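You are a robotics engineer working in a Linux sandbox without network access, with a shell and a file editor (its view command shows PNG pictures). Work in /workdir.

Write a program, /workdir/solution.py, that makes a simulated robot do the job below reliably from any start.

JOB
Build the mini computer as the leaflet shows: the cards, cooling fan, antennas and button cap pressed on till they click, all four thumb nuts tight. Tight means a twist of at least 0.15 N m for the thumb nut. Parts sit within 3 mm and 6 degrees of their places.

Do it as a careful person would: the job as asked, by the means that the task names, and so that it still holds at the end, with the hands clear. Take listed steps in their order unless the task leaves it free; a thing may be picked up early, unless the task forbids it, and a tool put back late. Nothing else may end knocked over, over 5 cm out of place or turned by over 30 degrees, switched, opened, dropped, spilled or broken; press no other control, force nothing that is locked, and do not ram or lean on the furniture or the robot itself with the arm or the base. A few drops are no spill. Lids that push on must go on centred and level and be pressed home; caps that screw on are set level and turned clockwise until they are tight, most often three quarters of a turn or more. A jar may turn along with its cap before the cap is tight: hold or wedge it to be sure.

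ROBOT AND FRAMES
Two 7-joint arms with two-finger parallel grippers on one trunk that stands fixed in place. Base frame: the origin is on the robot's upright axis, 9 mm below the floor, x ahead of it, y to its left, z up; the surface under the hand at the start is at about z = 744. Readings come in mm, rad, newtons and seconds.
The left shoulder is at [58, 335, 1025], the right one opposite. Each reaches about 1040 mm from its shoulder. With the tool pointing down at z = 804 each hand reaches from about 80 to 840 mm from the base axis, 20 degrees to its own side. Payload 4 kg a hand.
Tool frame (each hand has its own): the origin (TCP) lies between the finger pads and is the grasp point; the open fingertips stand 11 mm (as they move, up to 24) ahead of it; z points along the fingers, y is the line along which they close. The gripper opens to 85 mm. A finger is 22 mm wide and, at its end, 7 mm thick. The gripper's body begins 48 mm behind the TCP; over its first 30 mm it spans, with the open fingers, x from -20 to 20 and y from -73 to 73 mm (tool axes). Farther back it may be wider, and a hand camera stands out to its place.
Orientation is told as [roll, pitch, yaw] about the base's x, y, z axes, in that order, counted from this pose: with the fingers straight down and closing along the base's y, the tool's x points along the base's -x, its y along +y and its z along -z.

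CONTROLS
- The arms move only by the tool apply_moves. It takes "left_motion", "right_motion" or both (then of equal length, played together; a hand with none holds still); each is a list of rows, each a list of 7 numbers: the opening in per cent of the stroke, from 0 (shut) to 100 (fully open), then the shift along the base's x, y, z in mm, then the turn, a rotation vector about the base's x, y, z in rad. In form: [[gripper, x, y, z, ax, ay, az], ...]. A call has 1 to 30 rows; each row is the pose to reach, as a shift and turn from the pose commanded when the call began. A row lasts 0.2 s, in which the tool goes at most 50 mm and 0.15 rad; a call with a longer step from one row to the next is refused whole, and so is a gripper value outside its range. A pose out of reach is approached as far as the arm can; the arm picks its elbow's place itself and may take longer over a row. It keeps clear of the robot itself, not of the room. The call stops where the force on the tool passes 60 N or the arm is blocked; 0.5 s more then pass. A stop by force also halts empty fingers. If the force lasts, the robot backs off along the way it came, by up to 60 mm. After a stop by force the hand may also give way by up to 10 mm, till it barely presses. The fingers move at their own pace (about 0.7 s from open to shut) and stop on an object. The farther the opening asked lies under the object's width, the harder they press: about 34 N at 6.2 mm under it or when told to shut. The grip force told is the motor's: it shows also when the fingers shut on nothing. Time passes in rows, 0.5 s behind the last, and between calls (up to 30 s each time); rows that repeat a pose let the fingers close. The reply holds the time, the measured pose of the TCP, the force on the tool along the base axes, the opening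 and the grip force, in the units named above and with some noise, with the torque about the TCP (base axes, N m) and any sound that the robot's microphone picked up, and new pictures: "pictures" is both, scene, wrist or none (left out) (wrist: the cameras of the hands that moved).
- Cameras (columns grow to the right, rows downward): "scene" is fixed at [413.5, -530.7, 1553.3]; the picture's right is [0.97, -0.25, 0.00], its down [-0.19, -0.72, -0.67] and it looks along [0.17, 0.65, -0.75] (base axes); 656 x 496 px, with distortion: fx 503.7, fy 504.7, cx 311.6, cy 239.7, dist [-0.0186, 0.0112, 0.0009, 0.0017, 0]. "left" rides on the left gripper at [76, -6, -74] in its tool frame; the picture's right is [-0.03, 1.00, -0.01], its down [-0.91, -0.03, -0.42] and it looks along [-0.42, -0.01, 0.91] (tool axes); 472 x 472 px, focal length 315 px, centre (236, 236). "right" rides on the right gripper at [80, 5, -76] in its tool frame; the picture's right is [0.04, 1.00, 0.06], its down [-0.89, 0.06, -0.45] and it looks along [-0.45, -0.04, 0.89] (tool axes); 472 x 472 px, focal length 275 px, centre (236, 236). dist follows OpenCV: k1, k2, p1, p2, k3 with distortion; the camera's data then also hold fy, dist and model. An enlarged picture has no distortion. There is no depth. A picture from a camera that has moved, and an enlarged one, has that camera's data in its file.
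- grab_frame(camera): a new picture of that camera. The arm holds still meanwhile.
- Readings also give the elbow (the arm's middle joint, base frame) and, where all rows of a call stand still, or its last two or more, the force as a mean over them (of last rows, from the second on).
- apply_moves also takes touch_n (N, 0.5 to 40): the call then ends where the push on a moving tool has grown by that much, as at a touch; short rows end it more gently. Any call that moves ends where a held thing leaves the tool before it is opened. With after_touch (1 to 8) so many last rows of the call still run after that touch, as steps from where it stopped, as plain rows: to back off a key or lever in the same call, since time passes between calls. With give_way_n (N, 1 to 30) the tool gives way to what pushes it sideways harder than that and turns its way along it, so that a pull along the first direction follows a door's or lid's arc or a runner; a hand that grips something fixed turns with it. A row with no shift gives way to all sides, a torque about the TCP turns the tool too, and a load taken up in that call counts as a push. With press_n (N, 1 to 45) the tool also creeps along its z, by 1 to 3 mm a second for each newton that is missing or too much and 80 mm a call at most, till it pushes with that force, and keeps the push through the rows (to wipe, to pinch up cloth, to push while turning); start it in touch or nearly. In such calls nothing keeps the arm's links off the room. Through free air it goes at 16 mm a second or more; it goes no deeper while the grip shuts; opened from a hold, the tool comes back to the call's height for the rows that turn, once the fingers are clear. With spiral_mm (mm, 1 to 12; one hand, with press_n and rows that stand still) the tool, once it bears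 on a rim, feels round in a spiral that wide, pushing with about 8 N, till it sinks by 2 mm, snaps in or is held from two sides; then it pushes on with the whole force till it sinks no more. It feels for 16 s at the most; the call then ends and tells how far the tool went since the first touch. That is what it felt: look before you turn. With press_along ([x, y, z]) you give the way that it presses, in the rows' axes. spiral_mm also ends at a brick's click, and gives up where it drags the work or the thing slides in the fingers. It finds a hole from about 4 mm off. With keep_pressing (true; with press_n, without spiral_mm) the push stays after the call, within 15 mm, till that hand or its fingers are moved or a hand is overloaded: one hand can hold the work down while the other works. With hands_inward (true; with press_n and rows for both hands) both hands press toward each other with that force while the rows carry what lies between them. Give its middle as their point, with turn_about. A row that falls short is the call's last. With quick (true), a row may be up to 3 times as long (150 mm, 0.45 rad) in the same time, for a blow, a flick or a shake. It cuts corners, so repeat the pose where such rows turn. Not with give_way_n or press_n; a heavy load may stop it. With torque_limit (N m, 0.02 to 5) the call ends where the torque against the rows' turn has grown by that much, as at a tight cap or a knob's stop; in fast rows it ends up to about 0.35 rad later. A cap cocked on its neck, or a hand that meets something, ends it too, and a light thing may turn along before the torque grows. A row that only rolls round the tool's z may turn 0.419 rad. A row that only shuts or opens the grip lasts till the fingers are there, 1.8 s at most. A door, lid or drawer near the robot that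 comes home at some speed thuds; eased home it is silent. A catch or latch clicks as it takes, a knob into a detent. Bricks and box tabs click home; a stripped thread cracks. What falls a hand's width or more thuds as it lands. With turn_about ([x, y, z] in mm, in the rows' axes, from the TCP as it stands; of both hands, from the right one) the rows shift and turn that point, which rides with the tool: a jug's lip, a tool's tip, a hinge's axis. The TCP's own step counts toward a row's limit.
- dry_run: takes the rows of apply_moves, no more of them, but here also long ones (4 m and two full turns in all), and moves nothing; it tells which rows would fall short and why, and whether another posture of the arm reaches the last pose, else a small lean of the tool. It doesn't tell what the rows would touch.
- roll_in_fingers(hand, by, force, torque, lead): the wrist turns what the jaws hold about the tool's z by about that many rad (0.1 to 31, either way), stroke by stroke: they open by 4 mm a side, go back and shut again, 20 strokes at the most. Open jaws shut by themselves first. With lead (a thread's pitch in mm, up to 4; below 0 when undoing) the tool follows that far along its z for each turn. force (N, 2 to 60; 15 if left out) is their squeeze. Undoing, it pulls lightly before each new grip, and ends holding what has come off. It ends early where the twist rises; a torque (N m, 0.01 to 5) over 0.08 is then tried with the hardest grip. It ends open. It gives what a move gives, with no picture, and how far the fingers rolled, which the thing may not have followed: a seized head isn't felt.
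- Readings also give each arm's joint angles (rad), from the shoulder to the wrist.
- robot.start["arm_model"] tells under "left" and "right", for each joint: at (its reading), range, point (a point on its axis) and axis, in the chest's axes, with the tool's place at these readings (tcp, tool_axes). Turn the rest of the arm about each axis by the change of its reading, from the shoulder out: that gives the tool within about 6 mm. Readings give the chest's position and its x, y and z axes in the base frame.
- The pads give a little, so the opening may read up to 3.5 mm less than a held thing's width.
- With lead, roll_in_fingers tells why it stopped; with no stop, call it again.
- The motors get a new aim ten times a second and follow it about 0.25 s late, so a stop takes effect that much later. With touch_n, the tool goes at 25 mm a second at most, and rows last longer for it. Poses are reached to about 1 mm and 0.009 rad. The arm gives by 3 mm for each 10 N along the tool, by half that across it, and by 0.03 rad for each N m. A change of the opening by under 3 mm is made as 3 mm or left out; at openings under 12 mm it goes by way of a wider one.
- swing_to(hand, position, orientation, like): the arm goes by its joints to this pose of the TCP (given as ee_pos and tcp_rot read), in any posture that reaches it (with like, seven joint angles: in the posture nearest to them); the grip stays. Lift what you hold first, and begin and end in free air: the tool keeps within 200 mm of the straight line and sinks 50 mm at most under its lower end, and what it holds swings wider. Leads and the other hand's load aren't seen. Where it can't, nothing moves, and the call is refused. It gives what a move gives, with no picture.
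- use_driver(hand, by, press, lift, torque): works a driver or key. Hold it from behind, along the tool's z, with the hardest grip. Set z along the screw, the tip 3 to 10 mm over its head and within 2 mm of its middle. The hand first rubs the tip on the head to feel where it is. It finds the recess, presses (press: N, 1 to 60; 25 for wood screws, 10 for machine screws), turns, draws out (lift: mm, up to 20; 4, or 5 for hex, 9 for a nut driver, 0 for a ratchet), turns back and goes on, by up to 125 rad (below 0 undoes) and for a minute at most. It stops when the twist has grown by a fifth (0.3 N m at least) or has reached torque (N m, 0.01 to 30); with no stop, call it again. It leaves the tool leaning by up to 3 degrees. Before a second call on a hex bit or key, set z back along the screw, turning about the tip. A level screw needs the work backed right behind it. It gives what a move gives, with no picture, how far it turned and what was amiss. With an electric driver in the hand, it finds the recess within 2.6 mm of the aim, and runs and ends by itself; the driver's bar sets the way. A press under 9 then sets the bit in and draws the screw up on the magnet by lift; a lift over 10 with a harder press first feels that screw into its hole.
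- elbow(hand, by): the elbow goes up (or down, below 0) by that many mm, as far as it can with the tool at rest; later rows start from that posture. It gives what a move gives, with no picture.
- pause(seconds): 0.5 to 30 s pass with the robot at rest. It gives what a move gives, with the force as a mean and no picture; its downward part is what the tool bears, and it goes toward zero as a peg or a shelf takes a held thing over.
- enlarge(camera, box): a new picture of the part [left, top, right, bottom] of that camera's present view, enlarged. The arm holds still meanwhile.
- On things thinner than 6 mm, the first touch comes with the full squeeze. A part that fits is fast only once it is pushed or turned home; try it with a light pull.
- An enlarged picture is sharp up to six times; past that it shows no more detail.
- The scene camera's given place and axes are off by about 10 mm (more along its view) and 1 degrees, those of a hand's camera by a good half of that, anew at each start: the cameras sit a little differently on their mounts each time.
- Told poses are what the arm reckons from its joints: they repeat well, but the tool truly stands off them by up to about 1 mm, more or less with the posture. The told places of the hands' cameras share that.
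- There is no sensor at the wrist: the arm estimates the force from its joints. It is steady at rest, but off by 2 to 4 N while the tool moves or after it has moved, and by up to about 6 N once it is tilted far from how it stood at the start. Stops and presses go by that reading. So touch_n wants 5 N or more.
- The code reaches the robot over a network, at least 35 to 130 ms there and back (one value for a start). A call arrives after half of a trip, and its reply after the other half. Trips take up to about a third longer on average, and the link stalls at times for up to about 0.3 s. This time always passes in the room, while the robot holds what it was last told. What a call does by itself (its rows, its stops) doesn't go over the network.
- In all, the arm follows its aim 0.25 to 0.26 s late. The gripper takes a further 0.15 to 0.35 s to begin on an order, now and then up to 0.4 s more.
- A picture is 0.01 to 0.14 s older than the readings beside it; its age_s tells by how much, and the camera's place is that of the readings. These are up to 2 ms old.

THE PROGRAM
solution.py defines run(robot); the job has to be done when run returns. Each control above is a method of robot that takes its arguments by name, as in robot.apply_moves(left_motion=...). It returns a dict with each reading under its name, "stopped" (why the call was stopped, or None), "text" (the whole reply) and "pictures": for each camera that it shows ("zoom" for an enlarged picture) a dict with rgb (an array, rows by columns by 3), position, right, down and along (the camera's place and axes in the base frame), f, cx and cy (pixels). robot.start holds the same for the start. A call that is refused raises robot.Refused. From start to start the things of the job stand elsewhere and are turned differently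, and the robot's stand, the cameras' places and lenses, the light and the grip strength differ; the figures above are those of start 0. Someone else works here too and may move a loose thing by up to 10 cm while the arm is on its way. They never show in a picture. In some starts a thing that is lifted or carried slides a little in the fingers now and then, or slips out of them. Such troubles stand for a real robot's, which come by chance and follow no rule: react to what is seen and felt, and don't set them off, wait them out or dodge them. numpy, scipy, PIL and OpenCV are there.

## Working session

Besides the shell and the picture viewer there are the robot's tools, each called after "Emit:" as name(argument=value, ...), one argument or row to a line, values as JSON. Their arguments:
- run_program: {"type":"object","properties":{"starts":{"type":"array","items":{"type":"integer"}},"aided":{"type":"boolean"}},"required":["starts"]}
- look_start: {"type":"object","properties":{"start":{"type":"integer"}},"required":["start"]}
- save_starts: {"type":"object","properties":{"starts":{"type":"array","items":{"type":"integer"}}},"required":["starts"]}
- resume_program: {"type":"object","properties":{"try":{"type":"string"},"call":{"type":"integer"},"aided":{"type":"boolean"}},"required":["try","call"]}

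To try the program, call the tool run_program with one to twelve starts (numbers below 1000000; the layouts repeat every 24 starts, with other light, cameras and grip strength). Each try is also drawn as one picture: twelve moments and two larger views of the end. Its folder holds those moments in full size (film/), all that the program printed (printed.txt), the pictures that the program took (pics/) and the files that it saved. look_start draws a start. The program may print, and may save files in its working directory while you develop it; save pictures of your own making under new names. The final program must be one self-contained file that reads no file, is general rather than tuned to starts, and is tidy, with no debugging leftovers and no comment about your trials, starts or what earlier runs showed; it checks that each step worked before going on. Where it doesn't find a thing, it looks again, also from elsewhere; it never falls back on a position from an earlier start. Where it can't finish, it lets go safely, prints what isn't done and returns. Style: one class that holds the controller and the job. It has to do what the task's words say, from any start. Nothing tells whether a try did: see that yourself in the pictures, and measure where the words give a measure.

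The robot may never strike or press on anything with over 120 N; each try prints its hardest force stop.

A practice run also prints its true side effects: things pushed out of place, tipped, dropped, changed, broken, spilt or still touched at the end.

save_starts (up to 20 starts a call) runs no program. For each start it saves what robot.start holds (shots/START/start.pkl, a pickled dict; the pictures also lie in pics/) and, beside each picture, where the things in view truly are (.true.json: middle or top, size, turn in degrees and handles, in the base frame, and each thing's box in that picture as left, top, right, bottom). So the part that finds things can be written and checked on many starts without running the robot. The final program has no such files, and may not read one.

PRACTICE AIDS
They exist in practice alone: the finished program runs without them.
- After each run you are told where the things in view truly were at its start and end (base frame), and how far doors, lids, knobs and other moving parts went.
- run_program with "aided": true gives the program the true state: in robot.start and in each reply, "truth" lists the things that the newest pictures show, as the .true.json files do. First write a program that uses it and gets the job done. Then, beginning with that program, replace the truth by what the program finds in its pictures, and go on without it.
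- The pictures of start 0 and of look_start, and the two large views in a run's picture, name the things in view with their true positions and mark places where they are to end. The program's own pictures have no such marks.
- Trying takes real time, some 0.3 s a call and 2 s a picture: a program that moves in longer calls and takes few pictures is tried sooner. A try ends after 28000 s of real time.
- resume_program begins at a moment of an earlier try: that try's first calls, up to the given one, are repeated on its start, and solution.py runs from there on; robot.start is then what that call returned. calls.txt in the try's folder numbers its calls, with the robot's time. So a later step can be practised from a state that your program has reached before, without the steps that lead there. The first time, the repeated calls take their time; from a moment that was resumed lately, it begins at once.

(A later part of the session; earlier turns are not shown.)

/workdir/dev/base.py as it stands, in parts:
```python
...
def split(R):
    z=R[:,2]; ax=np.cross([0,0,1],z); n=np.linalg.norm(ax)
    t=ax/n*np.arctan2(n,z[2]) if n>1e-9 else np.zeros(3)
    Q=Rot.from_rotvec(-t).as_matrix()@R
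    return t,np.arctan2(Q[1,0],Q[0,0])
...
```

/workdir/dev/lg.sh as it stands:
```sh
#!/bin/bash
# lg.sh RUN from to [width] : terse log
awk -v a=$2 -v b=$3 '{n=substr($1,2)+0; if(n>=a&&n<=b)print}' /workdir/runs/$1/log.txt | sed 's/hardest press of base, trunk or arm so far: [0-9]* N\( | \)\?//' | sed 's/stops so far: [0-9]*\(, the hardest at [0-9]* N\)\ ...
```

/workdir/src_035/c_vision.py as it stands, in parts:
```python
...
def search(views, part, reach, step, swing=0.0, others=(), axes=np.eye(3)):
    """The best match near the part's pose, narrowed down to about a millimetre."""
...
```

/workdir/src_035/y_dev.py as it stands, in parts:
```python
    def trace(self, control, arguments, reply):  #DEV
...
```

Emit:
run_program(
  starts=[362,366,368,373,492,494,375,377,379,381,383,391],
  aided=true,
)

```text
start 362: the program ran to its end; ended at 1991 s after 715 calls; force stops 1, the hardest at 80 N; side effects: none; picture: runs/038_start362/film.png
truly, at the start (base frame, mm): base plate middle [543.0, -14.0, 773.0], turned 90.0 degrees; main board middle [720.0, 214.0, 744.0], turned -95.0 degrees; processor middle [640.0, -353.0, 752.0], turned -115.0 degrees; heat sink middle [686.0, 354.0, 747.0], turned -44.0 degrees; top plate middle [432.0, 225.0, 744.0], turned 90.0 degrees; spacer middle [734.0, -493.0, 757.0], turned 166.0 degrees; spacer middle [840.0, -384.0, 757.0], turned -69.0 degrees; spacer middle [672.0, -1.0, 757.0], turned -115.0 degrees; spacer middle [503.0, -145.0, 757.0], turned -2.0 degrees; memory stick middle [757.0, -227.0, 757.0], turned -109.0 degrees; memory stick middle [746.0, -259.0, 757.0], turned 71.0 degrees; storage card middle [734.0, -294.0, 757.0], turned -109.0 degrees; network card middle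 [676.0, -236.0, 757.0], turned -109.0 degrees; cooling fan middle [735.0, -38.0, 741.0], turned 133.0 degrees; thumb nut middle [901.0, 265.0, 741.0], turned 83.0 degrees; thumb nut middle [690.0, -72.0, 741.0], turned 66.0 degrees
truly, at the end (base frame, mm): base plate middle [539.0, -16.0, 773.0], turned 86.0 degrees; main board middle [538.0, -15.0, 761.0], turned -94.0 degrees; top plate middle [539.0, -16.0, 807.0], turned -94.0 degrees; spacer middle [478.0, -82.0, 776.0], turned -42.0 degrees; spacer middle [487.0, 58.0, 776.0], turned -119.0 degrees; spacer middle [590.0, -90.0, 776.0], turned -6.0 degrees; memory stick middle [534.0, -74.0, 769.0], turned -93.0 degrees; thumb nut middle [478.0, -83.0, 806.0], turned 164.0 degrees; thumb nut middle [487.0, 58.0, 806.0], turned -83.0 degrees; thumb nut middle [590.0, -90.0, 806.0], turned -51.0 degrees; antenna middle [590.0, -53.0, 839.0], turned 79.0 degrees; antenna middle [595.0, 14.0, 839.0], turned -107.0 degrees; button cap middle [508.0, -52.0, 807.0], turned -152.0 degrees; purple patch lead middle [443.0, -667.0, 738.0]; purple plug middle [519.0, -688.0, 741.0], turned -133.0 degrees; purple plug middle [506.0, -724.0, 741.0], turned -117.0 degrees
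Setback: the fingers missed the heat sink.
Setback: the heat sink isn't where it was.
The computer is built.

start 366: the program ran to its end; ended at 2160 s after 679 calls; force stops 2, the hardest at 89 N; side effects: none; picture: runs/038_start366/film.png
truly, at the start (base frame, mm): base plate middle [649.0, 13.0, 768.0], turned -83.0 degrees; main board middle [639.0, 404.0, 738.0], turned 86.0 degrees; processor middle [707.0, -329.0, 746.0], turned 94.0 degrees; heat sink middle [947.0, 349.0, 741.0], turned -70.0 degrees; top plate middle [482.0, 177.0, 737.0], turned -174.0 degrees; spacer middle [864.0, 78.0, 751.0], turned 122.0 degrees; spacer middle [550.0, -203.0, 751.0], turned -84.0 degrees; spacer middle [554.0, -320.0, 751.0], turned 133.0 degrees; spacer middle [691.0, -246.0, 758.0], turned 54.0 degrees; memory stick middle [727.0, -155.0, 751.0], turned -73.0 degrees; memory stick middle [738.0, -190.0, 751.0], turned -73.0 degrees; storage card middle [748.0, -224.0, 751.0], turned -73.0 degrees; network card middle [666.0, -212.0, 751.0], turned -73.0 degrees; cooling fan middle [506.0, 13.0, 734.0], turned -99.0 degrees; thumb nut middle [589.0, -244.0, 734.0], turned 117.0 degrees; thumb nut middle [442.0, -186.0, 734.0], turned -57.0 degrees
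truly, at the end (base frame, mm): base plate middle [631.0, -17.0, 768.0], turned -86.0 degrees; main board middle [632.0, -16.0, 755.0], turned 94.0 degrees; top plate middle [632.0, -17.0, 801.0], turned 94.0 degrees; spacer middle [569.0, 51.0, 770.0], turned -80.0 degrees; spacer middle [579.0, -93.0, 770.0], turned 139.0 degrees; spacer middle [694.0, -84.0, 770.0], turned 59.0 degrees; thumb nut middle [694.0, -85.0, 801.0], turned 0.0 degrees; thumb nut middle [569.0, 51.0, 801.0], turned 28.0 degrees; thumb nut middle [579.0, -93.0, 801.0], turned -87.0 degrees; thumb nut middle [684.0, 59.0, 801.0], turned 88.0 degrees; antenna middle [575.0, 13.0, 834.0], turned 140.0 degrees; antenna middle [580.0, -55.0, 834.0], turned -37.0 degrees; button cap middle [658.0, 24.0, 801.0], turned -100.0 degrees; purple patch lead middle [522.0, -619.0, 731.0]
The computer is built.

start 368: the program ran to its end; ended at 2036 s after 706 calls; force stops 2, the hardest at 60 N; side effects: none; picture: runs/038_start368/film.png
truly, at the start (base frame, mm): base plate middle [694.0, 4.0, 769.0], turned 163.0 degrees; main board middle [896.0, 322.0, 741.0], turned 97.0 degrees; processor middle [689.0, -296.0, 749.0], turned -91.0 degrees; heat sink middle [715.0, 413.0, 744.0], turned -125.0 degrees; top plate middle [701.0, 239.0, 741.0], turned 73.0 degrees; spacer middle [886.0, -288.0, 753.0], turned 13.0 degrees; spacer middle [705.0, -234.0, 761.0], turned 115.0 degrees; spacer middle [463.0, -279.0, 753.0], turned 174.0 degrees; spacer middle [630.0, -297.0, 753.0], turned -29.0 degrees; memory stick middle [752.0, -139.0, 754.0], turned -90.0 degrees; memory stick middle [752.0, -173.0, 754.0], turned 90.0 degrees; storage card middle [753.0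, -208.0, 754.0], turned -90.0 degrees; network card middle [681.0, -173.0, 754.0], turned -90.0 degrees; cooling fan middle [910.0, -355.0, 737.0], turned -67.0 degrees; thumb nut middle [577.0, -155.0, 737.0], turned 159.0 degrees; thumb nut middle [544.0, 275.0, 737.0], turned -8.0 degrees
truly, at the end (base frame, mm): base plate middle [633.0, -2.0, 769.0], turned 84.0 degrees; main board middle [632.0, -2.0, 758.0], turned 84.0 degrees; top plate middle [633.0, -2.0, 802.0], turned 83.0 degrees; spacer middle [695.0, 60.0, 772.0], turned 36.0 degrees; spacer middle [680.0, -76.0, 772.0], turned 110.0 degrees; spacer middle [586.0, 72.0, 772.0], turned 168.0 degrees; spacer middle [570.0, -63.0, 772.0], turned -33.0 degrees; storage card middle [626.0, -61.0, 765.0], turned -96.0 degrees; thumb nut middle [679.0, -76.0, 801.0], turned 0.0 degrees; thumb nut middle [586.0, 72.0, 801.0], turned 127.0 degrees; thumb nut middle [571.0, -64.0, 801.0], turned -134.0 degrees; thumb nut middle [694.0, 60.0, 801.0], turned -50.0 degrees; antenna middle [585.0, 36.0, 833.0], turned -13.0 degrees; antenna middle [578.0, -28.0, 833.0], turned -65.0 degrees; button cap middle [665.0, 32.0, 802.0], turned -69.0 degrees; purple patch lead middle [495.0, -662.0, 735.0]
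The computer is built.

start 373: the program ran to its end; ended at 2166 s after 809 calls; force stops 1, the hardest at 62 N; side effects: none; picture: runs/038_start373/film.png
truly, at the start (base frame, mm): base plate middle [581.0, -137.0, 766.0], turned 153.0 degrees; main board middle [875.0, 35.0, 738.0], turned -81.0 degrees; processor middle [652.0, -498.0, 746.0], turned 54.0 degrees; heat sink middle [673.0, 274.0, 741.0], turned -76.0 degrees; top plate middle [611.0, 73.0, 738.0], turned 167.0 degrees; spacer middle [599.0, -333.0, 750.0], turned -174.0 degrees; spacer middle [680.0, -411.0, 758.0], turned -80.0 degrees; spacer middle [779.0, -272.0, 750.0], turned -140.0 degrees; spacer middle [777.0, -171.0, 750.0], turned -99.0 degrees; memory stick middle [738.0, -350.0, 751.0], turned -98.0 degrees; memory stick middle [734.0, -383.0, 751.0], turned 82.0 degrees; storage card middle [729.0, -418.0, 751.0], turned -98.0 degrees; network card middle [663.0, -374.0, 751.0], turned -98.0 degrees; cooling fan middle [483.0, -526.0, 734.0], turned -14.0 degrees; thumb nut middle [519.0, 278.0, 734.0], turned -134.0 degrees; thumb nut middle [648.0, -600.0, 734.0], turned -126.0 degrees
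truly, at the end (base frame, mm): base plate middle [580.0, -137.0, 766.0], turned 152.0 degrees; main board middle [579.0, -138.0, 755.0], turned -28.0 degrees; top plate middle [580.0, -138.0, 799.0], turned -28.0 degrees; spacer middle [666.0, -121.0, 769.0], turned -172.0 degrees; spacer middle [546.0, -57.0, 769.0], turned -73.0 degrees; spacer middle [493.0, -154.0, 769.0], turned -138.0 degrees; spacer middle [614.0, -218.0, 769.0], turned -96.0 degrees; network card middle [547.0, -174.0, 762.0], turned 152.0 degrees; thumb nut middle [493.0, -153.0, 798.0], turned -176.0 degrees; thumb nut middle [545.0, -57.0, 798.0], turned 81.0 degrees; thumb nut middle [666.0, -122.0, 798.0], turned -41.0 degrees; thumb nut middle [614.0, -218.0, 798.0], turned -165.0 degrees; antenna middle [633.0, -108.0, 830.0], turned -178.0 degrees; antenna middle [576.0, -77.0, 830.0], turned -54.0 degrees; button cap middle [600.0, -180.0, 799.0], turned 86.0 degrees; purple patch lead middle [405.0, -772.0, 732.0]
Setback: stopped in row 7 (right hand): the held thing left the tool; the commanded pose is now the measured one.
Setback: stopped in row 17 (left hand): the held thing left the tool; the commanded pose is now the measured one.
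Setback: the fingers missed the thumb nut.
Setback: the thumb nut isn't where it was.
Setback: stopped in row 12 (right hand): the held thing left the tool; the commanded pose is now the measured one.
The computer is built.

start 492: the program ran to its end; ended at 2143 s after 680 calls; force stops 0; side effects: none; picture: runs/038_start492/film.png
truly, at the start (base frame, mm): base plate middle [644.0, -13.0, 782.0], turned -166.0 degrees; main board middle [462.0, 260.0, 752.0], turned 23.0 degrees; processor middle [626.0, -302.0, 760.0], turned 52.0 degrees; heat sink middle [429.0, 34.0, 755.0], turned -91.0 degrees; top plate middle [745.0, 178.0, 751.0], turned -97.0 degrees; spacer middle [806.0, 58.0, 765.0], turned -114.0 degrees; spacer middle [488.0, -449.0, 765.0], turned -36.0 degrees; spacer middle [710.0, -314.0, 773.0], turned -177.0 degrees; spacer middle [584.0, -170.0, 765.0], turned -169.0 degrees; memory stick middle [723.0, -154.0, 765.0], turned -100.0 degrees; memory stick middle [717.0, -190.0, 765.0], turned -100.0 degrees; storage card middle [710.0, -225.0, 765.0], turned -100.0 degrees; network card middle [642.0, -176.0, 765.0], turned -100.0 degrees; cooling fan middle [819.0, 381.0, 748.0], turned 158.0 degrees; thumb nut middle [582.0, 162.0, 748.0], turned 29.0 degrees; thumb nut middle [813.0, -378.0, 748.0], turned -148.0 degrees
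truly, at the end (base frame, mm): base plate middle [627.0, -9.0, 782.0], turned -94.0 degrees; main board middle [626.0, -8.0, 770.0], turned 86.0 degrees; top plate middle [627.0, -9.0, 816.0], turned 87.0 degrees; spacer middle [565.0, -77.0, 784.0], turned -172.0 degrees; thumb nut middle [565.0, -77.0, 815.0], turned -18.0 degrees; thumb nut middle [689.0, 60.0, 815.0], turned -151.0 degrees; thumb nut middle [680.0, -84.0, 815.0], turned -82.0 degrees; thumb nut middle [574.0, 67.0, 815.0], turned -158.0 degrees; antenna middle [575.0, 28.0, 849.0], turned -77.0 degrees; antenna middle [570.0, -40.0, 849.0], turned -120.0 degrees; button cap middle [659.0, 28.0, 816.0], turned 144.0 degrees; purple plug middle [396.0, -720.0, 749.0], turned -106.0 degrees; purple patch lead middle [333.0, -743.0, 746.0]; purple plug middle [423.0, -758.0, 749.0], turned -89.0 degrees; yellow patch lead middle [568.0, -683.0, 746.0]; yellow plug middle [665.0, -658.0, 749.0], turned -99.0 degrees
Setback: stopped in row 6 (right hand): the held thing left the tool; the commanded pose is now the measured one.
Setback: stopped in row 4 (right hand): the held thing left the tool; the commanded pose is now the measured one.
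The computer is built.

start 494: the program ran to its end; ended at 2209 s after 709 calls; force stops 0; side effects: none; picture: runs/038_start494/film.png
truly, at the start (base frame, mm): base plate middle [632.0, 125.0, 768.0], turned 32.0 degrees; main board middle [365.0, 200.0, 738.0], turned -177.0 degrees; processor middle [655.0, -289.0, 747.0], turned -115.0 degrees; heat sink middle [567.0, 563.0, 741.0], turned -90.0 degrees; top plate middle [744.0, 332.0, 738.0], turned -76.0 degrees; spacer middle [514.0, -111.0, 751.0], turned -125.0 degrees; spacer middle [661.0, -206.0, 759.0], turned -163.0 degrees; spacer middle [530.0, -166.0, 751.0], turned -7.0 degrees; spacer middle [666.0, -345.0, 759.0], turned -153.0 degrees; memory stick middle [705.0, -116.0, 751.0], turned -81.0 degrees; memory stick middle [711.0, -152.0, 751.0], turned -81.0 degrees; storage card middle [716.0, -187.0, 751.0], turned -81.0 degrees; network card middle [637.0, -163.0, 751.0], turned -81.0 degrees; cooling fan middle [601.0, 315.0, 734.0], turned -136.0 degrees; thumb nut middle [493.0, -163.0, 734.0], turned -19.0 degrees; thumb nut middle [800.0, 51.0, 734.0], turned -131.0 degrees
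truly, at the end (base frame, mm): base plate middle [630.0, 129.0, 768.0], turned 65.0 degrees; main board middle [629.0, 129.0, 756.0], turned 65.0 degrees; top plate middle [630.0, 129.0, 802.0], turned 65.0 degrees; spacer middle [608.0, 218.0, 770.0], turned -120.0 degrees; spacer middle [712.0, 170.0, 770.0], turned -153.0 degrees; spacer middle [651.0, 41.0, 770.0], turned -153.0 degrees; thumb nut middle [609.0, 219.0, 801.0], turned 128.0 degrees; thumb nut middle [548.0, 89.0, 801.0], turned -71.0 degrees; thumb nut middle [712.0, 170.0, 801.0], turned -55.0 degrees; thumb nut middle [651.0, 40.0, 801.0], turned -127.0 degrees; antenna middle [596.0, 183.0, 834.0], turned 92.0 degrees; antenna middle [567.0, 122.0, 834.0], turned -133.0 degrees; button cap middle [673.0, 151.0, 802.0], turned -32.0 degrees; purple patch lead middle [491.0, -622.0, 732.0]; purple plug middle [558.0, -571.0, 735.0], turned -93.0 degrees; purple plug middle [578.0, -666.0, 735.0], turned -99.0 degrees
Setback: the fingers missed the heat sink.
Setback: the heat sink isn't where it was.
The computer is built.

start 375: the program ran to its end; ended at 2004 s after 670 calls; force stops 1, the hardest at 60 N; side effects: none; picture: runs/038_start375/film.png
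truly, at the start (base frame, mm): base plate middle [532.0, -148.0, 781.0], turned -21.0 degrees; main board middle [834.0, 130.0, 752.0], turned 75.0 degrees; processor middle [579.0, -451.0, 760.0], turned 75.0 degrees; heat sink middle [515.0, 348.0, 755.0], turned -46.0 degrees; top plate middle [541.0, 98.0, 751.0], turned 12.0 degrees; spacer middle [772.0, -236.0, 764.0], turned 151.0 degrees; spacer middle [701.0, -135.0, 764.0], turned 173.0 degrees; spacer middle [763.0, -600.0, 764.0], turned -24.0 degrees; spacer middle [452.0, -309.0, 764.0], turned 134.0 degrees; memory stick middle [691.0, -306.0, 765.0], turned -104.0 degrees; memory stick middle [682.0, -341.0, 765.0], turned -104.0 degrees; storage card middle [674.0, -376.0, 765.0], turned -104.0 degrees; network card middle [609.0, -323.0, 765.0], turned -104.0 degrees; cooling fan middle [693.0, -616.0, 748.0], turned -131.0 degrees; thumb nut middle [758.0, 20.0, 748.0], turned -75.0 degrees; thumb nut middle [441.0, -362.0, 748.0], turned -23.0 degrees
truly, at the end (base frame, mm): base plate middle [532.0, -151.0, 781.0], turned -22.0 degrees; main board middle [531.0, -152.0, 769.0], turned -22.0 degrees; top plate middle [533.0, -152.0, 815.0], turned -22.0 degrees; spacer middle [444.0, -177.0, 784.0], turned 159.0 degrees; spacer middle [487.0, -70.0, 784.0], turned 171.0 degrees; spacer middle [578.0, -232.0, 784.0], turned -17.0 degrees; network card middle [502.0, -193.0, 777.0], turned 158.0 degrees; thumb nut middle [444.0, -178.0, 815.0], turned -142.0 degrees; thumb nut middle [487.0, -71.0, 815.0], turned 50.0 degrees; thumb nut middle [621.0, -125.0, 815.0], turned 165.0 degrees; antenna middle [585.0, -114.0, 848.0], turned -88.0 degrees; antenna middle [522.0, -89.0, 848.0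], turned 117.0 degrees; button cap middle [558.0, -194.0, 815.0], turned 12.0 degrees; purple plug middle [366.0, -795.0, 748.0], turned -37.0 degrees; purple patch lead middle [349.0, -873.0, 745.0]; parts holder middle [642.0, -400.0, 750.0], turned -104.0 degrees
Setback: stopped in row 6 (right hand): the held thing left the tool; the commanded pose is now the measured one.
Setback: the fingers met something beside the thumb nut.
Setback: stopped in row 8 (left hand): the held thing left the tool; the commanded pose is now the measured one.
The computer is built.

start 377: the program ran to its end; ended at 1847 s after 643 calls; force stops 0; side effects: none; picture: runs/038_start377/film.png
truly, at the start (base frame, mm): base plate middle [651.0, -1.0, 769.0], turned -165.0 degrees; main board middle [514.0, 171.0, 740.0], turned 7.0 degrees; processor middle [664.0, -319.0, 748.0], turned -97.0 degrees; heat sink middle [667.0, 162.0, 743.0], turned -92.0 degrees; top plate middle [898.0, 227.0, 740.0], turned -161.0 degrees; spacer middle [608.0, -319.0, 753.0], turned 94.0 degrees; spacer middle [638.0, -101.0, 753.0], turned -27.0 degrees; spacer middle [595.0, -366.0, 753.0], turned -85.0 degrees; spacer middle [720.0, -116.0, 753.0], turned -71.0 degrees; memory stick middle [776.0, -182.0, 753.0], turned -104.0 degrees; memory stick middle [767.0, -216.0, 753.0], turned -104.0 degrees; storage card middle [759.0, -251.0, 753.0], turned -104.0 degrees; network card middle [695.0, -198.0, 753.0], turned -104.0 degrees; cooling fan middle [535.0, -92.0, 736.0], turned -169.0 degrees; thumb nut middle [445.0, -219.0, 736.0], turned -73.0 degrees; thumb nut middle [729.0, 301.0, 736.0], turned 45.0 degrees
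truly, at the end (base frame, mm): base plate middle [587.0, 14.0, 769.0], turned 178.0 degrees; main board middle [587.0, 13.0, 757.0], turned -2.0 degrees; top plate middle [587.0, 14.0, 803.0], turned -2.0 degrees; spacer middle [656.0, -45.0, 772.0], turned -72.0 degrees; network card middle [573.0, -35.0, 765.0], turned 178.0 degrees; thumb nut middle [656.0, -45.0, 802.0], turned -169.0 degrees; thumb nut middle [517.0, 73.0, 802.0], turned -41.0 degrees; thumb nut middle [660.0, 68.0, 802.0], turned -78.0 degrees; antenna middle [623.0, 67.0, 835.0], turned -145.0 degrees; antenna middle [555.0, 69.0, 835.0], turned 41.0 degrees; button cap middle [625.0, -16.0, 803.0], turned 104.0 degrees
The computer is built.

start 379: the program ran to its end; ended at 1901 s after 643 calls; force stops 0; side effects: none; picture: runs/038_start379/film.png
truly, at the start (base frame, mm): base plate middle [432.0, 51.0, 774.0], turned -50.0 degrees; main board middle [772.0, 332.0, 744.0], turned -89.0 degrees; processor middle [587.0, -241.0, 752.0], turned 86.0 degrees; heat sink middle [596.0, 110.0, 747.0], turned -91.0 degrees; top plate middle [480.0, 385.0, 744.0], turned -153.0 degrees; spacer middle [593.0, 237.0, 757.0], turned -108.0 degrees; spacer middle [583.0, -170.0, 764.0], turned -51.0 degrees; spacer middle [765.0, -135.0, 757.0], turned -82.0 degrees; spacer middle [827.0, -261.0, 757.0], turned 148.0 degrees; memory stick middle [667.0, -87.0, 757.0], turned -93.0 degrees; memory stick middle [665.0, -122.0, 757.0], turned -93.0 degrees; storage card middle [663.0, -158.0, 757.0], turned -93.0 degrees; network card middle [591.0, -118.0, 757.0], turned -93.0 degrees; cooling fan middle [877.0, 391.0, 740.0], turned -86.0 degrees; thumb nut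 middle [643.0, 186.0, 740.0], turned 71.0 degrees; thumb nut middle [360.0, -151.0, 740.0], turned -45.0 degrees
truly, at the end (base frame, mm): base plate middle [430.0, 53.0, 774.0], turned -52.0 degrees; main board middle [430.0, 53.0, 761.0], turned -52.0 degrees; top plate middle [430.0, 53.0, 807.0], turned -52.0 degrees; spacer middle [342.0, 73.0, 776.0], turned -74.0 degrees; thumb nut middle [431.0, 143.0, 806.0], turned 67.0 degrees; thumb nut middle [430.0, -38.0, 807.0], turned -35.0 degrees; thumb nut middle [519.0, 32.0, 807.0], turned 37.0 degrees; thumb nut middle [342.0, 74.0, 806.0], turned 79.0 degrees; antenna middle [493.0, 59.0, 839.0], turned -70.0 degrees; button cap middle [431.0, 5.0, 807.0], turned -67.0 degrees; purple patch lead middle [420.0, -620.0, 738.0]; purple plug middle [474.0, -560.0, 741.0], turned -57.0 degrees; purple plug middle [493.0, -583.0, 741.0], turned -48.0 degrees; yellow patch lead middle [597.0, -564.0, 738.0]
Setback: the fingers missed the thumb nut.
Setback: the thumb nut isn't where it was.
The computer is built.

start 381: the program ran to its end; ended at 2784 s after 993 calls; force stops 0; side effects: none; picture: runs/038_start381/film.png
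truly, at the start (base frame, mm): base plate middle [702.0, -68.0, 779.0], turned -25.0 degrees; main board middle [778.0, 105.0, 750.0], turned -39.0 degrees; processor middle [636.0, -370.0, 758.0], turned 62.0 degrees; heat sink middle [522.0, 343.0, 753.0], turned -62.0 degrees; top plate middle [489.0, 183.0, 750.0], turned 82.0 degrees; spacer middle [576.0, -212.0, 763.0], turned -63.0 degrees; spacer middle [626.0, -228.0, 763.0], turned -141.0 degrees; spacer middle [829.0, -61.0, 763.0], turned 69.0 degrees; spacer middle [515.0, -184.0, 763.0], turned -132.0 degrees; memory stick middle [767.0, -249.0, 763.0], turned -113.0 degrees; memory stick middle [754.0, -282.0, 763.0], turned -113.0 degrees; storage card middle [740.0, -314.0, 763.0], turned -113.0 degrees; network card middle [686.0, -253.0, 763.0], turned -113.0 degrees; cooling fan middle [515.0, -340.0, 747.0], turned 98.0 degrees; thumb nut middle [419.0, -335.0, 747.0], turned 126.0 degrees; thumb nut middle [930.0, 311.0, 747.0], turned 134.0 degrees
truly, at the end (base frame, mm): base plate middle [612.0, -76.0, 779.0], turned -75.0 degrees; main board middle [612.0, -77.0, 767.0], turned -75.0 degrees; top plate middle [613.0, -76.0, 812.0], turned -75.0 degrees; spacer middle [684.0, -129.0, 782.0], turned -146.0 degrees; memory stick middle [627.0, -132.0, 775.0], turned -75.0 degrees; thumb nut middle [685.0, -129.0, 812.0], turned 38.0 degrees; thumb nut middle [577.0, -158.0, 812.0], turned -78.0 degrees; thumb nut middle [648.0, 6.0, 812.0], turned -134.0 degrees; antenna middle [673.0, -94.0, 844.0], turned -93.0 degrees; antenna middle [656.0, -30.0, 844.0], turned -21.0 degrees; button cap middle [595.0, -120.0, 812.0], turned -73.0 degrees; purple patch lead middle [331.0, -678.0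, 744.0]; purple plug middle [416.0, -671.0, 747.0], turned -99.0 degrees; purple plug middle [390.0, -745.0, 747.0], turned -127.0 degrees
Setback: the fingers missed the button cap.
Setback: the button cap isn't where it was.
Setback: the antenna doesn't go into its seat.
Setback: the antenna doesn't go into its seat.
Setback: the antenna doesn't go into its seat.
Setback: the antenna doesn't go into its seat.
Setback: the antenna doesn't go into its seat.
Setback: the antenna doesn't go into its seat.
Setback: the antenna doesn't go into its seat.
Setback: the antenna isn't on its seat.
Setback: the antenna doesn't go into its seat.
Setback: the antenna doesn't go into its seat.
Setback: the antenna doesn't go into its seat.
The computer is built.

start 383: the program ran to its end; ended at 2015 s after 654 calls; force stops 0; side effects: none; picture: runs/038_start383/film.png
truly, at the start (base frame, mm): base plate middle [671.0, 28.0, 782.0], turned -96.0 degrees; main board middle [975.0, 233.0, 753.0], turned 170.0 degrees; processor middle [628.0, -326.0, 761.0], turned 84.0 degrees; heat sink middle [505.0, 145.0, 756.0], turned -110.0 degrees; top plate middle [497.0, 384.0, 753.0], turned -142.0 degrees; spacer middle [434.0, -315.0, 766.0], turned -173.0 degrees; spacer middle [418.0, -352.0, 766.0], turned -107.0 degrees; spacer middle [522.0, 10.0, 766.0], turned -70.0 degrees; spacer middle [551.0, -46.0, 766.0], turned -119.0 degrees; memory stick middle [740.0, -193.0, 766.0], turned -105.0 degrees; memory stick middle [731.0, -227.0, 766.0], turned -105.0 degrees; storage card middle [721.0, -260.0, 766.0], turned -105.0 degrees; network card middle [661.0, -207.0, 766.0], turned -105.0 degrees; cooling fan middle [536.0, -118.0, 750.0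], turned 167.0 degrees; thumb nut middle [841.0, -7.0, 750.0], turned 161.0 degrees; thumb nut middle [513.0, -243.0, 750.0], turned -17.0 degrees
truly, at the end (base frame, mm): base plate middle [605.0, 62.0, 782.0], turned -131.0 degrees; main board middle [604.0, 62.0, 770.0], turned -131.0 degrees; top plate middle [605.0, 62.0, 815.0], turned -132.0 degrees; spacer middle [518.0, 46.0, 784.0], turned -149.0 degrees; spacer middle [601.0, -27.0, 784.0], turned -122.0 degrees; spacer middle [610.0, 150.0, 784.0], turned -82.0 degrees; spacer middle [693.0, 77.0, 784.0], turned -100.0 degrees; memory stick middle [566.0, 19.0, 778.0], turned -131.0 degrees; thumb nut middle [517.0, 46.0, 814.0], turned 83.0 degrees; thumb nut middle [601.0, -27.0, 814.0], turned -76.0 degrees; thumb nut middle [693.0, 77.0, 814.0], turned -16.0 degrees; thumb nut middle [609.0, 151.0, 814.0], turned 140.0 degrees; antenna middle [623.0, 2.0, 847.0], turned 50.0 degrees; antenna middle [667.0, 52.0, 847.0], turned 117.0 degrees; button cap middle [559.0, 52.0, 815.0], turned -27.0 degrees; purple plug middle [383.0, -686.0, 751.0], turned -50.0 degrees
Setback: stopped in row 14 (right hand): the held thing left the tool; the commanded pose is now the measured one.
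The computer is built.

start 391: the program ran to its end; ended at 2012 s after 673 calls; force stops 0; side effects: none; picture: runs/038_start391/film.png
truly, at the start (base frame, mm): base plate middle [470.0, 228.0, 783.0], turned -55.0 degrees; main board middle [907.0, 324.0, 754.0], turned 155.0 degrees; processor middle [679.0, -203.0, 762.0], turned -105.0 degrees; heat sink middle [650.0, 594.0, 757.0], turned -93.0 degrees; top plate middle [708.0, 284.0, 753.0], turned -100.0 degrees; spacer middle [557.0, -50.0, 766.0], turned 167.0 degrees; spacer middle [769.0, -311.0, 766.0], turned 32.0 degrees; spacer middle [512.0, -52.0, 766.0], turned -74.0 degrees; spacer middle [552.0, -140.0, 766.0], turned 90.0 degrees; memory stick middle [737.0, -39.0, 767.0], turned 95.0 degrees; memory stick middle [740.0, -75.0, 767.0], turned -85.0 degrees; storage card middle [743.0, -111.0, 767.0], turned -85.0 degrees; network card middle [658.0, -93.0, 767.0], turned 82.0 degrees; cooling fan middle [692.0, -332.0, 750.0], turned -151.0 degrees; thumb nut middle [610.0, 11.0, 750.0], turned 82.0 degrees; thumb nut middle [421.0, 376.0, 750.0], turned -1.0 degrees
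truly, at the end (base frame, mm): base plate middle [467.0, 230.0, 783.0], turned -55.0 degrees; main board middle [467.0, 230.0, 771.0], turned 125.0 degrees; heat sink middle [474.0, 220.0, 781.0], turned -145.0 degrees; top plate middle [468.0, 230.0, 816.0], turned 126.0 degrees; spacer middle [473.0, 321.0, 785.0], turned 96.0 degrees; spacer middle [462.0, 140.0, 785.0], turned 93.0 degrees; thumb nut middle [473.0, 320.0, 816.0], turned 35.0 degrees; thumb nut middle [555.0, 205.0, 816.0], turned -35.0 degrees; thumb nut middle [462.0, 139.0, 816.0], turned 14.0 degrees; thumb nut middle [380.0, 255.0, 816.0], turned -122.0 degrees; antenna middle [405.0, 226.0, 849.0], turned 67.0 degrees; antenna middle [444.0, 171.0, 849.0], turned 109.0 degrees; purple patch lead middle [426.0, -504.0, 747.0]; purple plug middle [488.0, -548.0, 751.0], turned -96.0 degrees; purple plug middle [509.0, -518.0, 751.0], turned -121.0 degrees
Setback: the fingers missed the button cap.
Setback: the button cap isn't where it was.
The computer is built.
```

```bash
cd /workdir; for s in 362 366 368 373 375; do python3 - $s <<'E'
import re,sys
L=open(f'runs/038_start{sys.argv[1]}/trace.txt').read().split('\n');n=0
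for i,l in enumerate(L):
    m=re.search(r'stops so far: (\d+)',l)
    if m and int(m[1])>n:
        n=int(m[1]);print('==',sys.argv[1],re.search(r'limit at \d+',l) and re.search(r'limit at \d+',l)[0],'snap' in l)
        for k in L[i-1:i+1]: print('  ',re.sub(r"'\w+_motion': |'press_along': \[0, 0, -1\],? ?| T \[.*?\]|apply_moves ",'',k.split(' q [')[0]))
E
done; dev/lg.sh 038_start381 640 1000 120 | grep -v "press 35\|press 41\|again\|stops so" | sed -n '/===== antenna/,$p' | head -90
```

```text
== 362 limit at 80 True
   233 right {7, 'press_n': 45, 'give_way_n': 2} t 459.9 [539.6, 48.3, 807.0] [-0.014, 0.002, -3.131] F [-0.9, -1.2, 45.2] w 0.0 45.9
   234 right {13, 'press_n': 41, } t 460.7 [539.5, 48.5, 807.6] [-0.005, -0.002, -3.135] F [-0.9, -2.5, 3.9] w 0.0 44.9
== 366 limit at 87 True
   153 right {7, 'press_n': 35, 'give_way_n': 2} t 322.6 [632.7, 13.7, 802.6] [-0.014, 0.142, -3.017] F [-0.9, 1.5, 33.7] w 0.0 36.7
   154 right {7, 'press_n': 41, 'give_way_n': 2} t 323.9 [629.5, 6.9, 796.0] [0.033, 0.126, -3.012] F [-1.0, 0.4, 0.9] w 0.0 37.6
== 366 limit at 89 True
   184 right {7, 'press_n': 35, 'give_way_n': 2} t 370.2 [628.7, 44.8, 802.6] [-0.014, 0.147, -3.003] F [-1.3, -0.6, 34.8] w 0.0 36.8
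   185 right {7, 'press_n': 41, 'give_way_n': 2} t 371.5 [628.8, 44.3, 802.8] [-0.007, 0.136, -3.009] F [-0.1, 0.8, 0.7] w 0.0 37.5
== 368 None False
   181 right {7, 'press_n': 41, 'give_way_n': 2} t 352.7 [639.9, 59.7, 804.3] [-0.009, 0.305, 3.051] F [-1.8, 0.5, 40.9] w 0.0 31.8
   182 right {7, 'press_n': 45, 'give_way_n': 2} t 355.2 [639.5, 60.7, 799.9] [-0.003, 0.269, 3.058] F [-0.1, 2.5, -0.1] w 0.0 33.4
== 368 limit at 60 False
   182 right {7, 'press_n': 45, 'give_way_n': 2} t 355.2 [639.5, 60.7, 799.9] [-0.003, 0.269, 3.058] F [-0.1, 2.5, -0.1] w 0.0 33.4
   183 right {13, 'press_n': 41, } t 356.8 [643.1, 60.9, 798.6] [-0.021, 0.304, 3.042] F [-0.9, 1.7, 1.3] w 0.0 33.9
== 368 limit at 60 True
   191 right {16, 'touch_n': 7} t 368.2 [641.0, 56.2, 805.1] [0.002, 0.299, 3.053] F [0.8, -0.9, 2.9] w 0.0 33.6
   192 right {7, 'press_n': 22, 'give_way_n': 2} t 369.4 [641.7, 57.6, 805.6] [-0.003, 0.304, 3.053] F [-0.1, -0.8, 2.3] w 0.0 33.8
== 373 limit at 62 False
   190 right {7, 'press_n': 22, 'give_way_n': 2} t 370.9 [637.1, -157.9, 801.5] [0.014, 0.152, -2.034] F [-1.6, -0.7, 21.2] w 0.0 22.1
   191 right {7, 'press_n': 35, 'give_way_n': 2} t 372.2 [636.4, -158.1, 800.9] [0.007, 0.143, -2.033] F [-2.1, -0.9, 0.8] w 0.0 21.5
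== 375 limit at 60 False
   424 right {16} t 785.4 [618.2, -121.6, 864.0] [0.0, 0.002, -2.734] F [-0.3, -1.0, 0.9] w 31.1 0.0
   425 right {5, 'touch_n': 7} t 787.2 [618.4, -123.0, 848.3] [0.0, 0.002, -2.735] F [-0.1, -0.3, 1.4] w 31.1 0.1
```

```bash
cd /workdir; grep -n "===== antenna" runs/038_start381/log.txt; n=$(grep -m1 "===== antenna" runs/038_start381/log.txt | sed 's/\[\([0-9]*\).*/\1/'); dev/lg.sh 038_start381 $n 1000 110 | grep -v "press 35\|press 41\|again\|stops so\|gripped\|grasps" | head -105; dev/lg.sh 038_start375 415 430 150
```

```text
318:[609 v172] ===== antenna
332:[633 v177] ===== antenna
[609 v172] ===== antenna
[609 v172] plan right 2 0.18 [ 683.99 -398.57  748.51] -3.14 [-0.   -0.15  0.  ] 8.53
[614 v174] look antenna [-1.73 -0.83 -7.66] 0.0 0.7 0.95 0.15 0.95 0.95
[621 v175] hold antenna [-0.13 -0.    0.32] 0.0 0.68 w 10.5
[623 v176] hold antenna [-0.24 -0.    0.15] 0.0 0.71 w 10.5
[624 v177] work top plate [-1.94  1.11] -1.31 0.38 0.98 312
[627 v177] touch [ 0.34 -0.16 -3.15] [-2.3, -1.5, 1.1]
[628 v177] press 22 [663.  -26.6 856.3] [-3.1, -3.4, 20.2]
[630 v177] apply_moves heard: snap
[633 v177] ===== antenna
[633 v177] plan right 2 0.18 [ 698.81 -444.91  748.51] 2.88 [-0.04 -0.14  0.  ] 8.53
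[637 v179] look antenna [-1.23 -0.65  0.4 ] 0.0 0.73 0.99 0.18 0.99 0.99
[644 v180] hold antenna [ 0.67 -0.    0.31] 0.0 1.0 w 8.7
[647 v181] hold antenna [ 0.36  0.   -0.06] 0.0 1.0 w 8.7
[648 v182] work top plate [ 1.51 -0.55] 1.23 0.27 0.68 279
[651 v182] touch [0.85 0.63 7.56] [-1.6, -0.5, 1.7]
[652 v182] apply_moves the right tool went since the first touch: [0.6, 1.6, -8.5] | stopped in row 7 (right h
[652 v182] spiral [ 1.75  2.53 -0.94] [-1.5, -1.8, 1.2]
[653 v182] press 22 [686.4 -85.2 862.5] [-4.1, -3.1, 20.9]
[656 v182] apply_moves stopped in row 7 (right hand): the arm was blocked; the commanded pose is now the measu
[657 v182] apply_moves the right tool went since the first touch: [-1.8, 0.2, -0.1] | 
[657 v182] spiral [ 2.55  3.23 -1.34] [1.1, -4.1, 10]
[658 v182] press 22 [686.4 -85.  862.4] [0, -3.1, 21.2]
[661 v182] press 45 [685.8 -85.  862. ] [0.7, -2.3, 42.9]
[662 v182] TROUBLE the antenna doesn't go into its seat
[665 v183] hold antenna [-1.99 -0.    0.36] -0.0 0.96 w 8.7
[666 v184] work top plate [-0.78 -0.58] -0.35 0.29 0.68 266
[669 v184] touch [1.43 0.3  9.05] [-2.2, -1.3, 0.7]
[670 v184] apply_moves the right tool went since the first touch: [0.8, 2.8, -8.5] | stopped in row 7 (right h
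[670 v184] spiral [1.83 3.1  0.95] [-1.6, -2.7, 0.8]
[671 v184] press 22 [686.2 -84.9 862.2] [-4.6, -3.2, 22.6]
[674 v184] apply_moves stopped in row 7 (right hand): the arm was blocked; the commanded pose is now the measu
[675 v184] apply_moves the right tool went since the first touch: [3.3, 0.2, 0] | 
[675 v184] spiral [7.83 4.   0.35] [-1.3, -0.4, 7.9]
[676 v184] press 22 [690.1 -85.3 861.9] [-3.4, -1.6, 21.9]
[679 v184] apply_moves stopped in row 7 (right hand): the arm was blocked; the commanded pose is now the measu
[679 v184] TROUBLE the antenna doesn't go into its seat
[680 v184] aside [390.   100.   740.93] [0. 0. 1.] -2.09 [ 0.13 -0.07  0.  ]
[683 v185] SLID 16.14 0.46
[683 v185] hold antenna [9.55 1.79 0.17] -13.49 0.91 w 8.7
[686 v185] plan right 2 0.16 [390.   100.   740.93] -2.36 [ 0.11 -0.11  0.  ] 8.53
[690 v187] look antenna [2.14 1.18 0.5 ] 0.0 0.78 1.0 0.27 1.0 1.0
[697 v188] hold antenna [ 0.23  0.   -0.08] 0.0 1.0 w 8.7
[700 v189] hold antenna [ 0.09  0.   -0.22] 0.0 0.96 w 8.7
[701 v190] work top plate [0.11 0.13] 0.11 0.44 0.67 278
[704 v190] touch [-0.08  0.23  8.27] [-1.4, -2.3, 2]
[705 v190] apply_moves the right tool went since the first touch: [1.6, 2.7, -8.6] | stopped in row 7 (right h
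[705 v190] spiral [ 1.52  2.83 -0.43] [-1.4, -1.1, 0.5]
[706 v190] press 22 [686.3 -87.9 862.7] [-2.3, -1.3, 20.4]
[709 v190] apply_moves stopped in row 7 (right hand): the arm was blocked; the commanded pose is now the measu
[710 v190] apply_moves the right tool went since the first touch: [-1.3, 1, 0] | 
[710 v190] spiral [ 3.42  4.93 -0.63] [-1.7, -2.6, 10.5]
[711 v190] press 22 [686.3 -86.7 862.7] [-2.4, -2.2, 21.9]
[714 v190] apply_moves stopped in row 7 (right hand): the arm was blocked; the commanded pose is now the measu
[714 v190] TROUBLE the antenna doesn't go into its seat
[717 v191] SLID 16.89 0.48
[717 v191] hold antenna [9.48 2.39 0.04] -13.9 0.86 w 8.7
[718 v192] work top plate [0.01 0.06] -0.04 0.44 0.66 279
[721 v192] touch [ 0.59  0.24 -2.26] [-1.1, -0.7, 0.8]
[722 v192] press 22 [675.4 -92.4 862.2] [-3.7, -1.9, 20.7]
[725 v192] apply_moves stopped in row 7 (right hand): the arm was blocked; the commanded pose is now the measu
[726 v192] apply_moves the right tool went since the first touch: [3.5, 0.8, -0.2] | 
[726 v192] spiral [ 11.79   1.74 -10.16] [-1.4, 2, 9.1]
[727 v192] press 22 [684.9 -91.3 860.4] [-3, -0.4, 21.8]
[730 v192] apply_moves stopped in row 7 (right hand): the arm was blocked; the commanded pose is now the measu
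[730 v192] TROUBLE the antenna doesn't go into its seat
[731 v192] aside [440.    50.   740.93] [0. 0. 1.] -1.83 [ 0.37 -0.12  0.  ]
[733 v193] hold antenna [0.04 0.   0.24] 0.0 0.45 w 8.7
[736 v193] plan right 2 0.16 [440.    50.   740.93] -2.36 [ 0.11 -0.11  0.  ] 8.53
[740 v195] look antenna [-0.95 -8.66  0.38] 0.0 0.79 1.0 0.14 1.0 1.0
[747 v196] hold antenna [ 0.84 -0.    0.03] 0.0 1.0 w 8.7
[749 v197] hold antenna [-0.09  0.   -0.33] -0.0 0.92 w 8.7
[750 v198] work top plate [-0.97  0.34] 0.18 0.35 0.67 276
[753 v198] touch [-0.24  0.49  7.81] [-0.5, -2.6, 1.6]
[754 v198] apply_moves the right tool went since the first touch: [1.8, 2.1, -8.6] | stopped in row 7 (right h
[754 v198] spiral [ 1.46  2.59 -0.69] [-1, -3, 2.5]
[755 v198] press 22 [685.9 -87.1 862.4] [-3.9, -4.1, 21.3]
[758 v198] press 45 [685.2 -87.6 862.2] [-3.7, -4, 45.1]
[759 v198] apply_moves the right tool went since the first touch: [-1.5, 0.8, 0.1] | 
[759 v198] spiral [ 1.86  4.19 -0.89] [-2, -3, 10.1]
[760 v198] press 22 [684.7 -85.7 862.3] [-3.1, -3.1, 22.2]
[763 v198] apply_moves stopped in row 7 (right hand): the arm was blocked; the commanded pose is now the measu
[763 v198] TROUBLE the antenna doesn't go into its seat
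[766 v199] hold antenna [-3.13 -0.   -0.13] -0.0 1.0 w 8.7
[767 v200] work top plate [-0.07  0.12] -0.07 0.45 0.67 278
[770 v200] touch [ 1.07  0.13 10.44] [0.6, -1.4, 2.3]
[771 v200] apply_moves the right tool went since the first touch: [2.8, 3, -8.3] | stopped in row 7 (right han
[771 v200] spiral [3.87 3.23 2.34] [-1.3, -0.5, 2]
[772 v200] press 22 [688.  -86.7 862.1] [-2.9, -1.2, 21.2]
[775 v200] apply_moves stopped in row 7 (right hand): the arm was blocked; the commanded pose is now the measu
[776 v200] apply_moves the right tool went since the first touch: [3, 0.2, 0] | 
[776 v200] spiral [9.67 3.53 1.84] [-1.7, 0.5, 9.9]
[777 v200] press 22 [691.8 -87.3 861.8] [-1.8, -0.5, 21.5]
[780 v200] apply_moves stopped in row 7 (right hand): the arm was blocked; the commanded pose is now the measu
[781 v200] TROUBLE the antenna doesn't go into its seat
[782 v200] aside [400.   110.   740.93] [0. 0. 1.] -2.36 [ 0.11 -0.11  0.  ]
[785 v201] hold antenna [-2.59 -0.    0.19] -0.0 1.0 w 8.7
[788 v201] plan right 2 0.16 [400.   110.   740.93] -2.36 [ 0.11 -0.11  0.  ] 8.53
[792 v203] look antenna [-2.2  -1.33 -0.03] 0.0 0.78 1.0 0.14 1.0 1.0
[799 v204] hold antenna [0.12 0.   0.22] 0.0 1.0 w 8.7
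[802 v205] hold antenna [ 0.29 -0.   -0.2 ] 0.0 0.93 w 8.7
[803 v206] work top plate [0.22 0.26] 0.03 0.44 0.67 277
[806 v206] touch [ 0.86 -0.25  7.78] [-0.7, -1.2, 1.1]
[807 v206] apply_moves the right tool went since the first touch: [0.2, 3.4, -8.5] | stopped in row 7 (right h
[807 v206] spiral [ 0.86  2.95 -0.72] [-0.2, -1.3, 1]
[415 v133] touch [ 0.71 -0.35 -0.64] [-1.4, -1.4, 4.7]
[417 v133] ===== tighten
[417 v133] brace right 38.48 [ 451.77 -147.49  809.3 ] (1.4509491352600037, ([-0.12, -0.61,  0.  ]))
[421 v133] fingertips [ 0.58  0.13 -1.46] [0.4, -1.8, 4.3]
[425 v133] apply_moves stopped in row 5 (left hand): the force on the tool passed its limit at 60 N (the readings are from after the stop); the comman
[425 v133] TROUBLE the fingers met something beside the thumb nut
[429 v133] ===== again
[429 v133] ===== tighten
[429 v133] brace right 27.05 [ 461.83 -122.06  809.3 ] (1.4901383037943452, ([-0.09, -0.61,  0.  ]))
```

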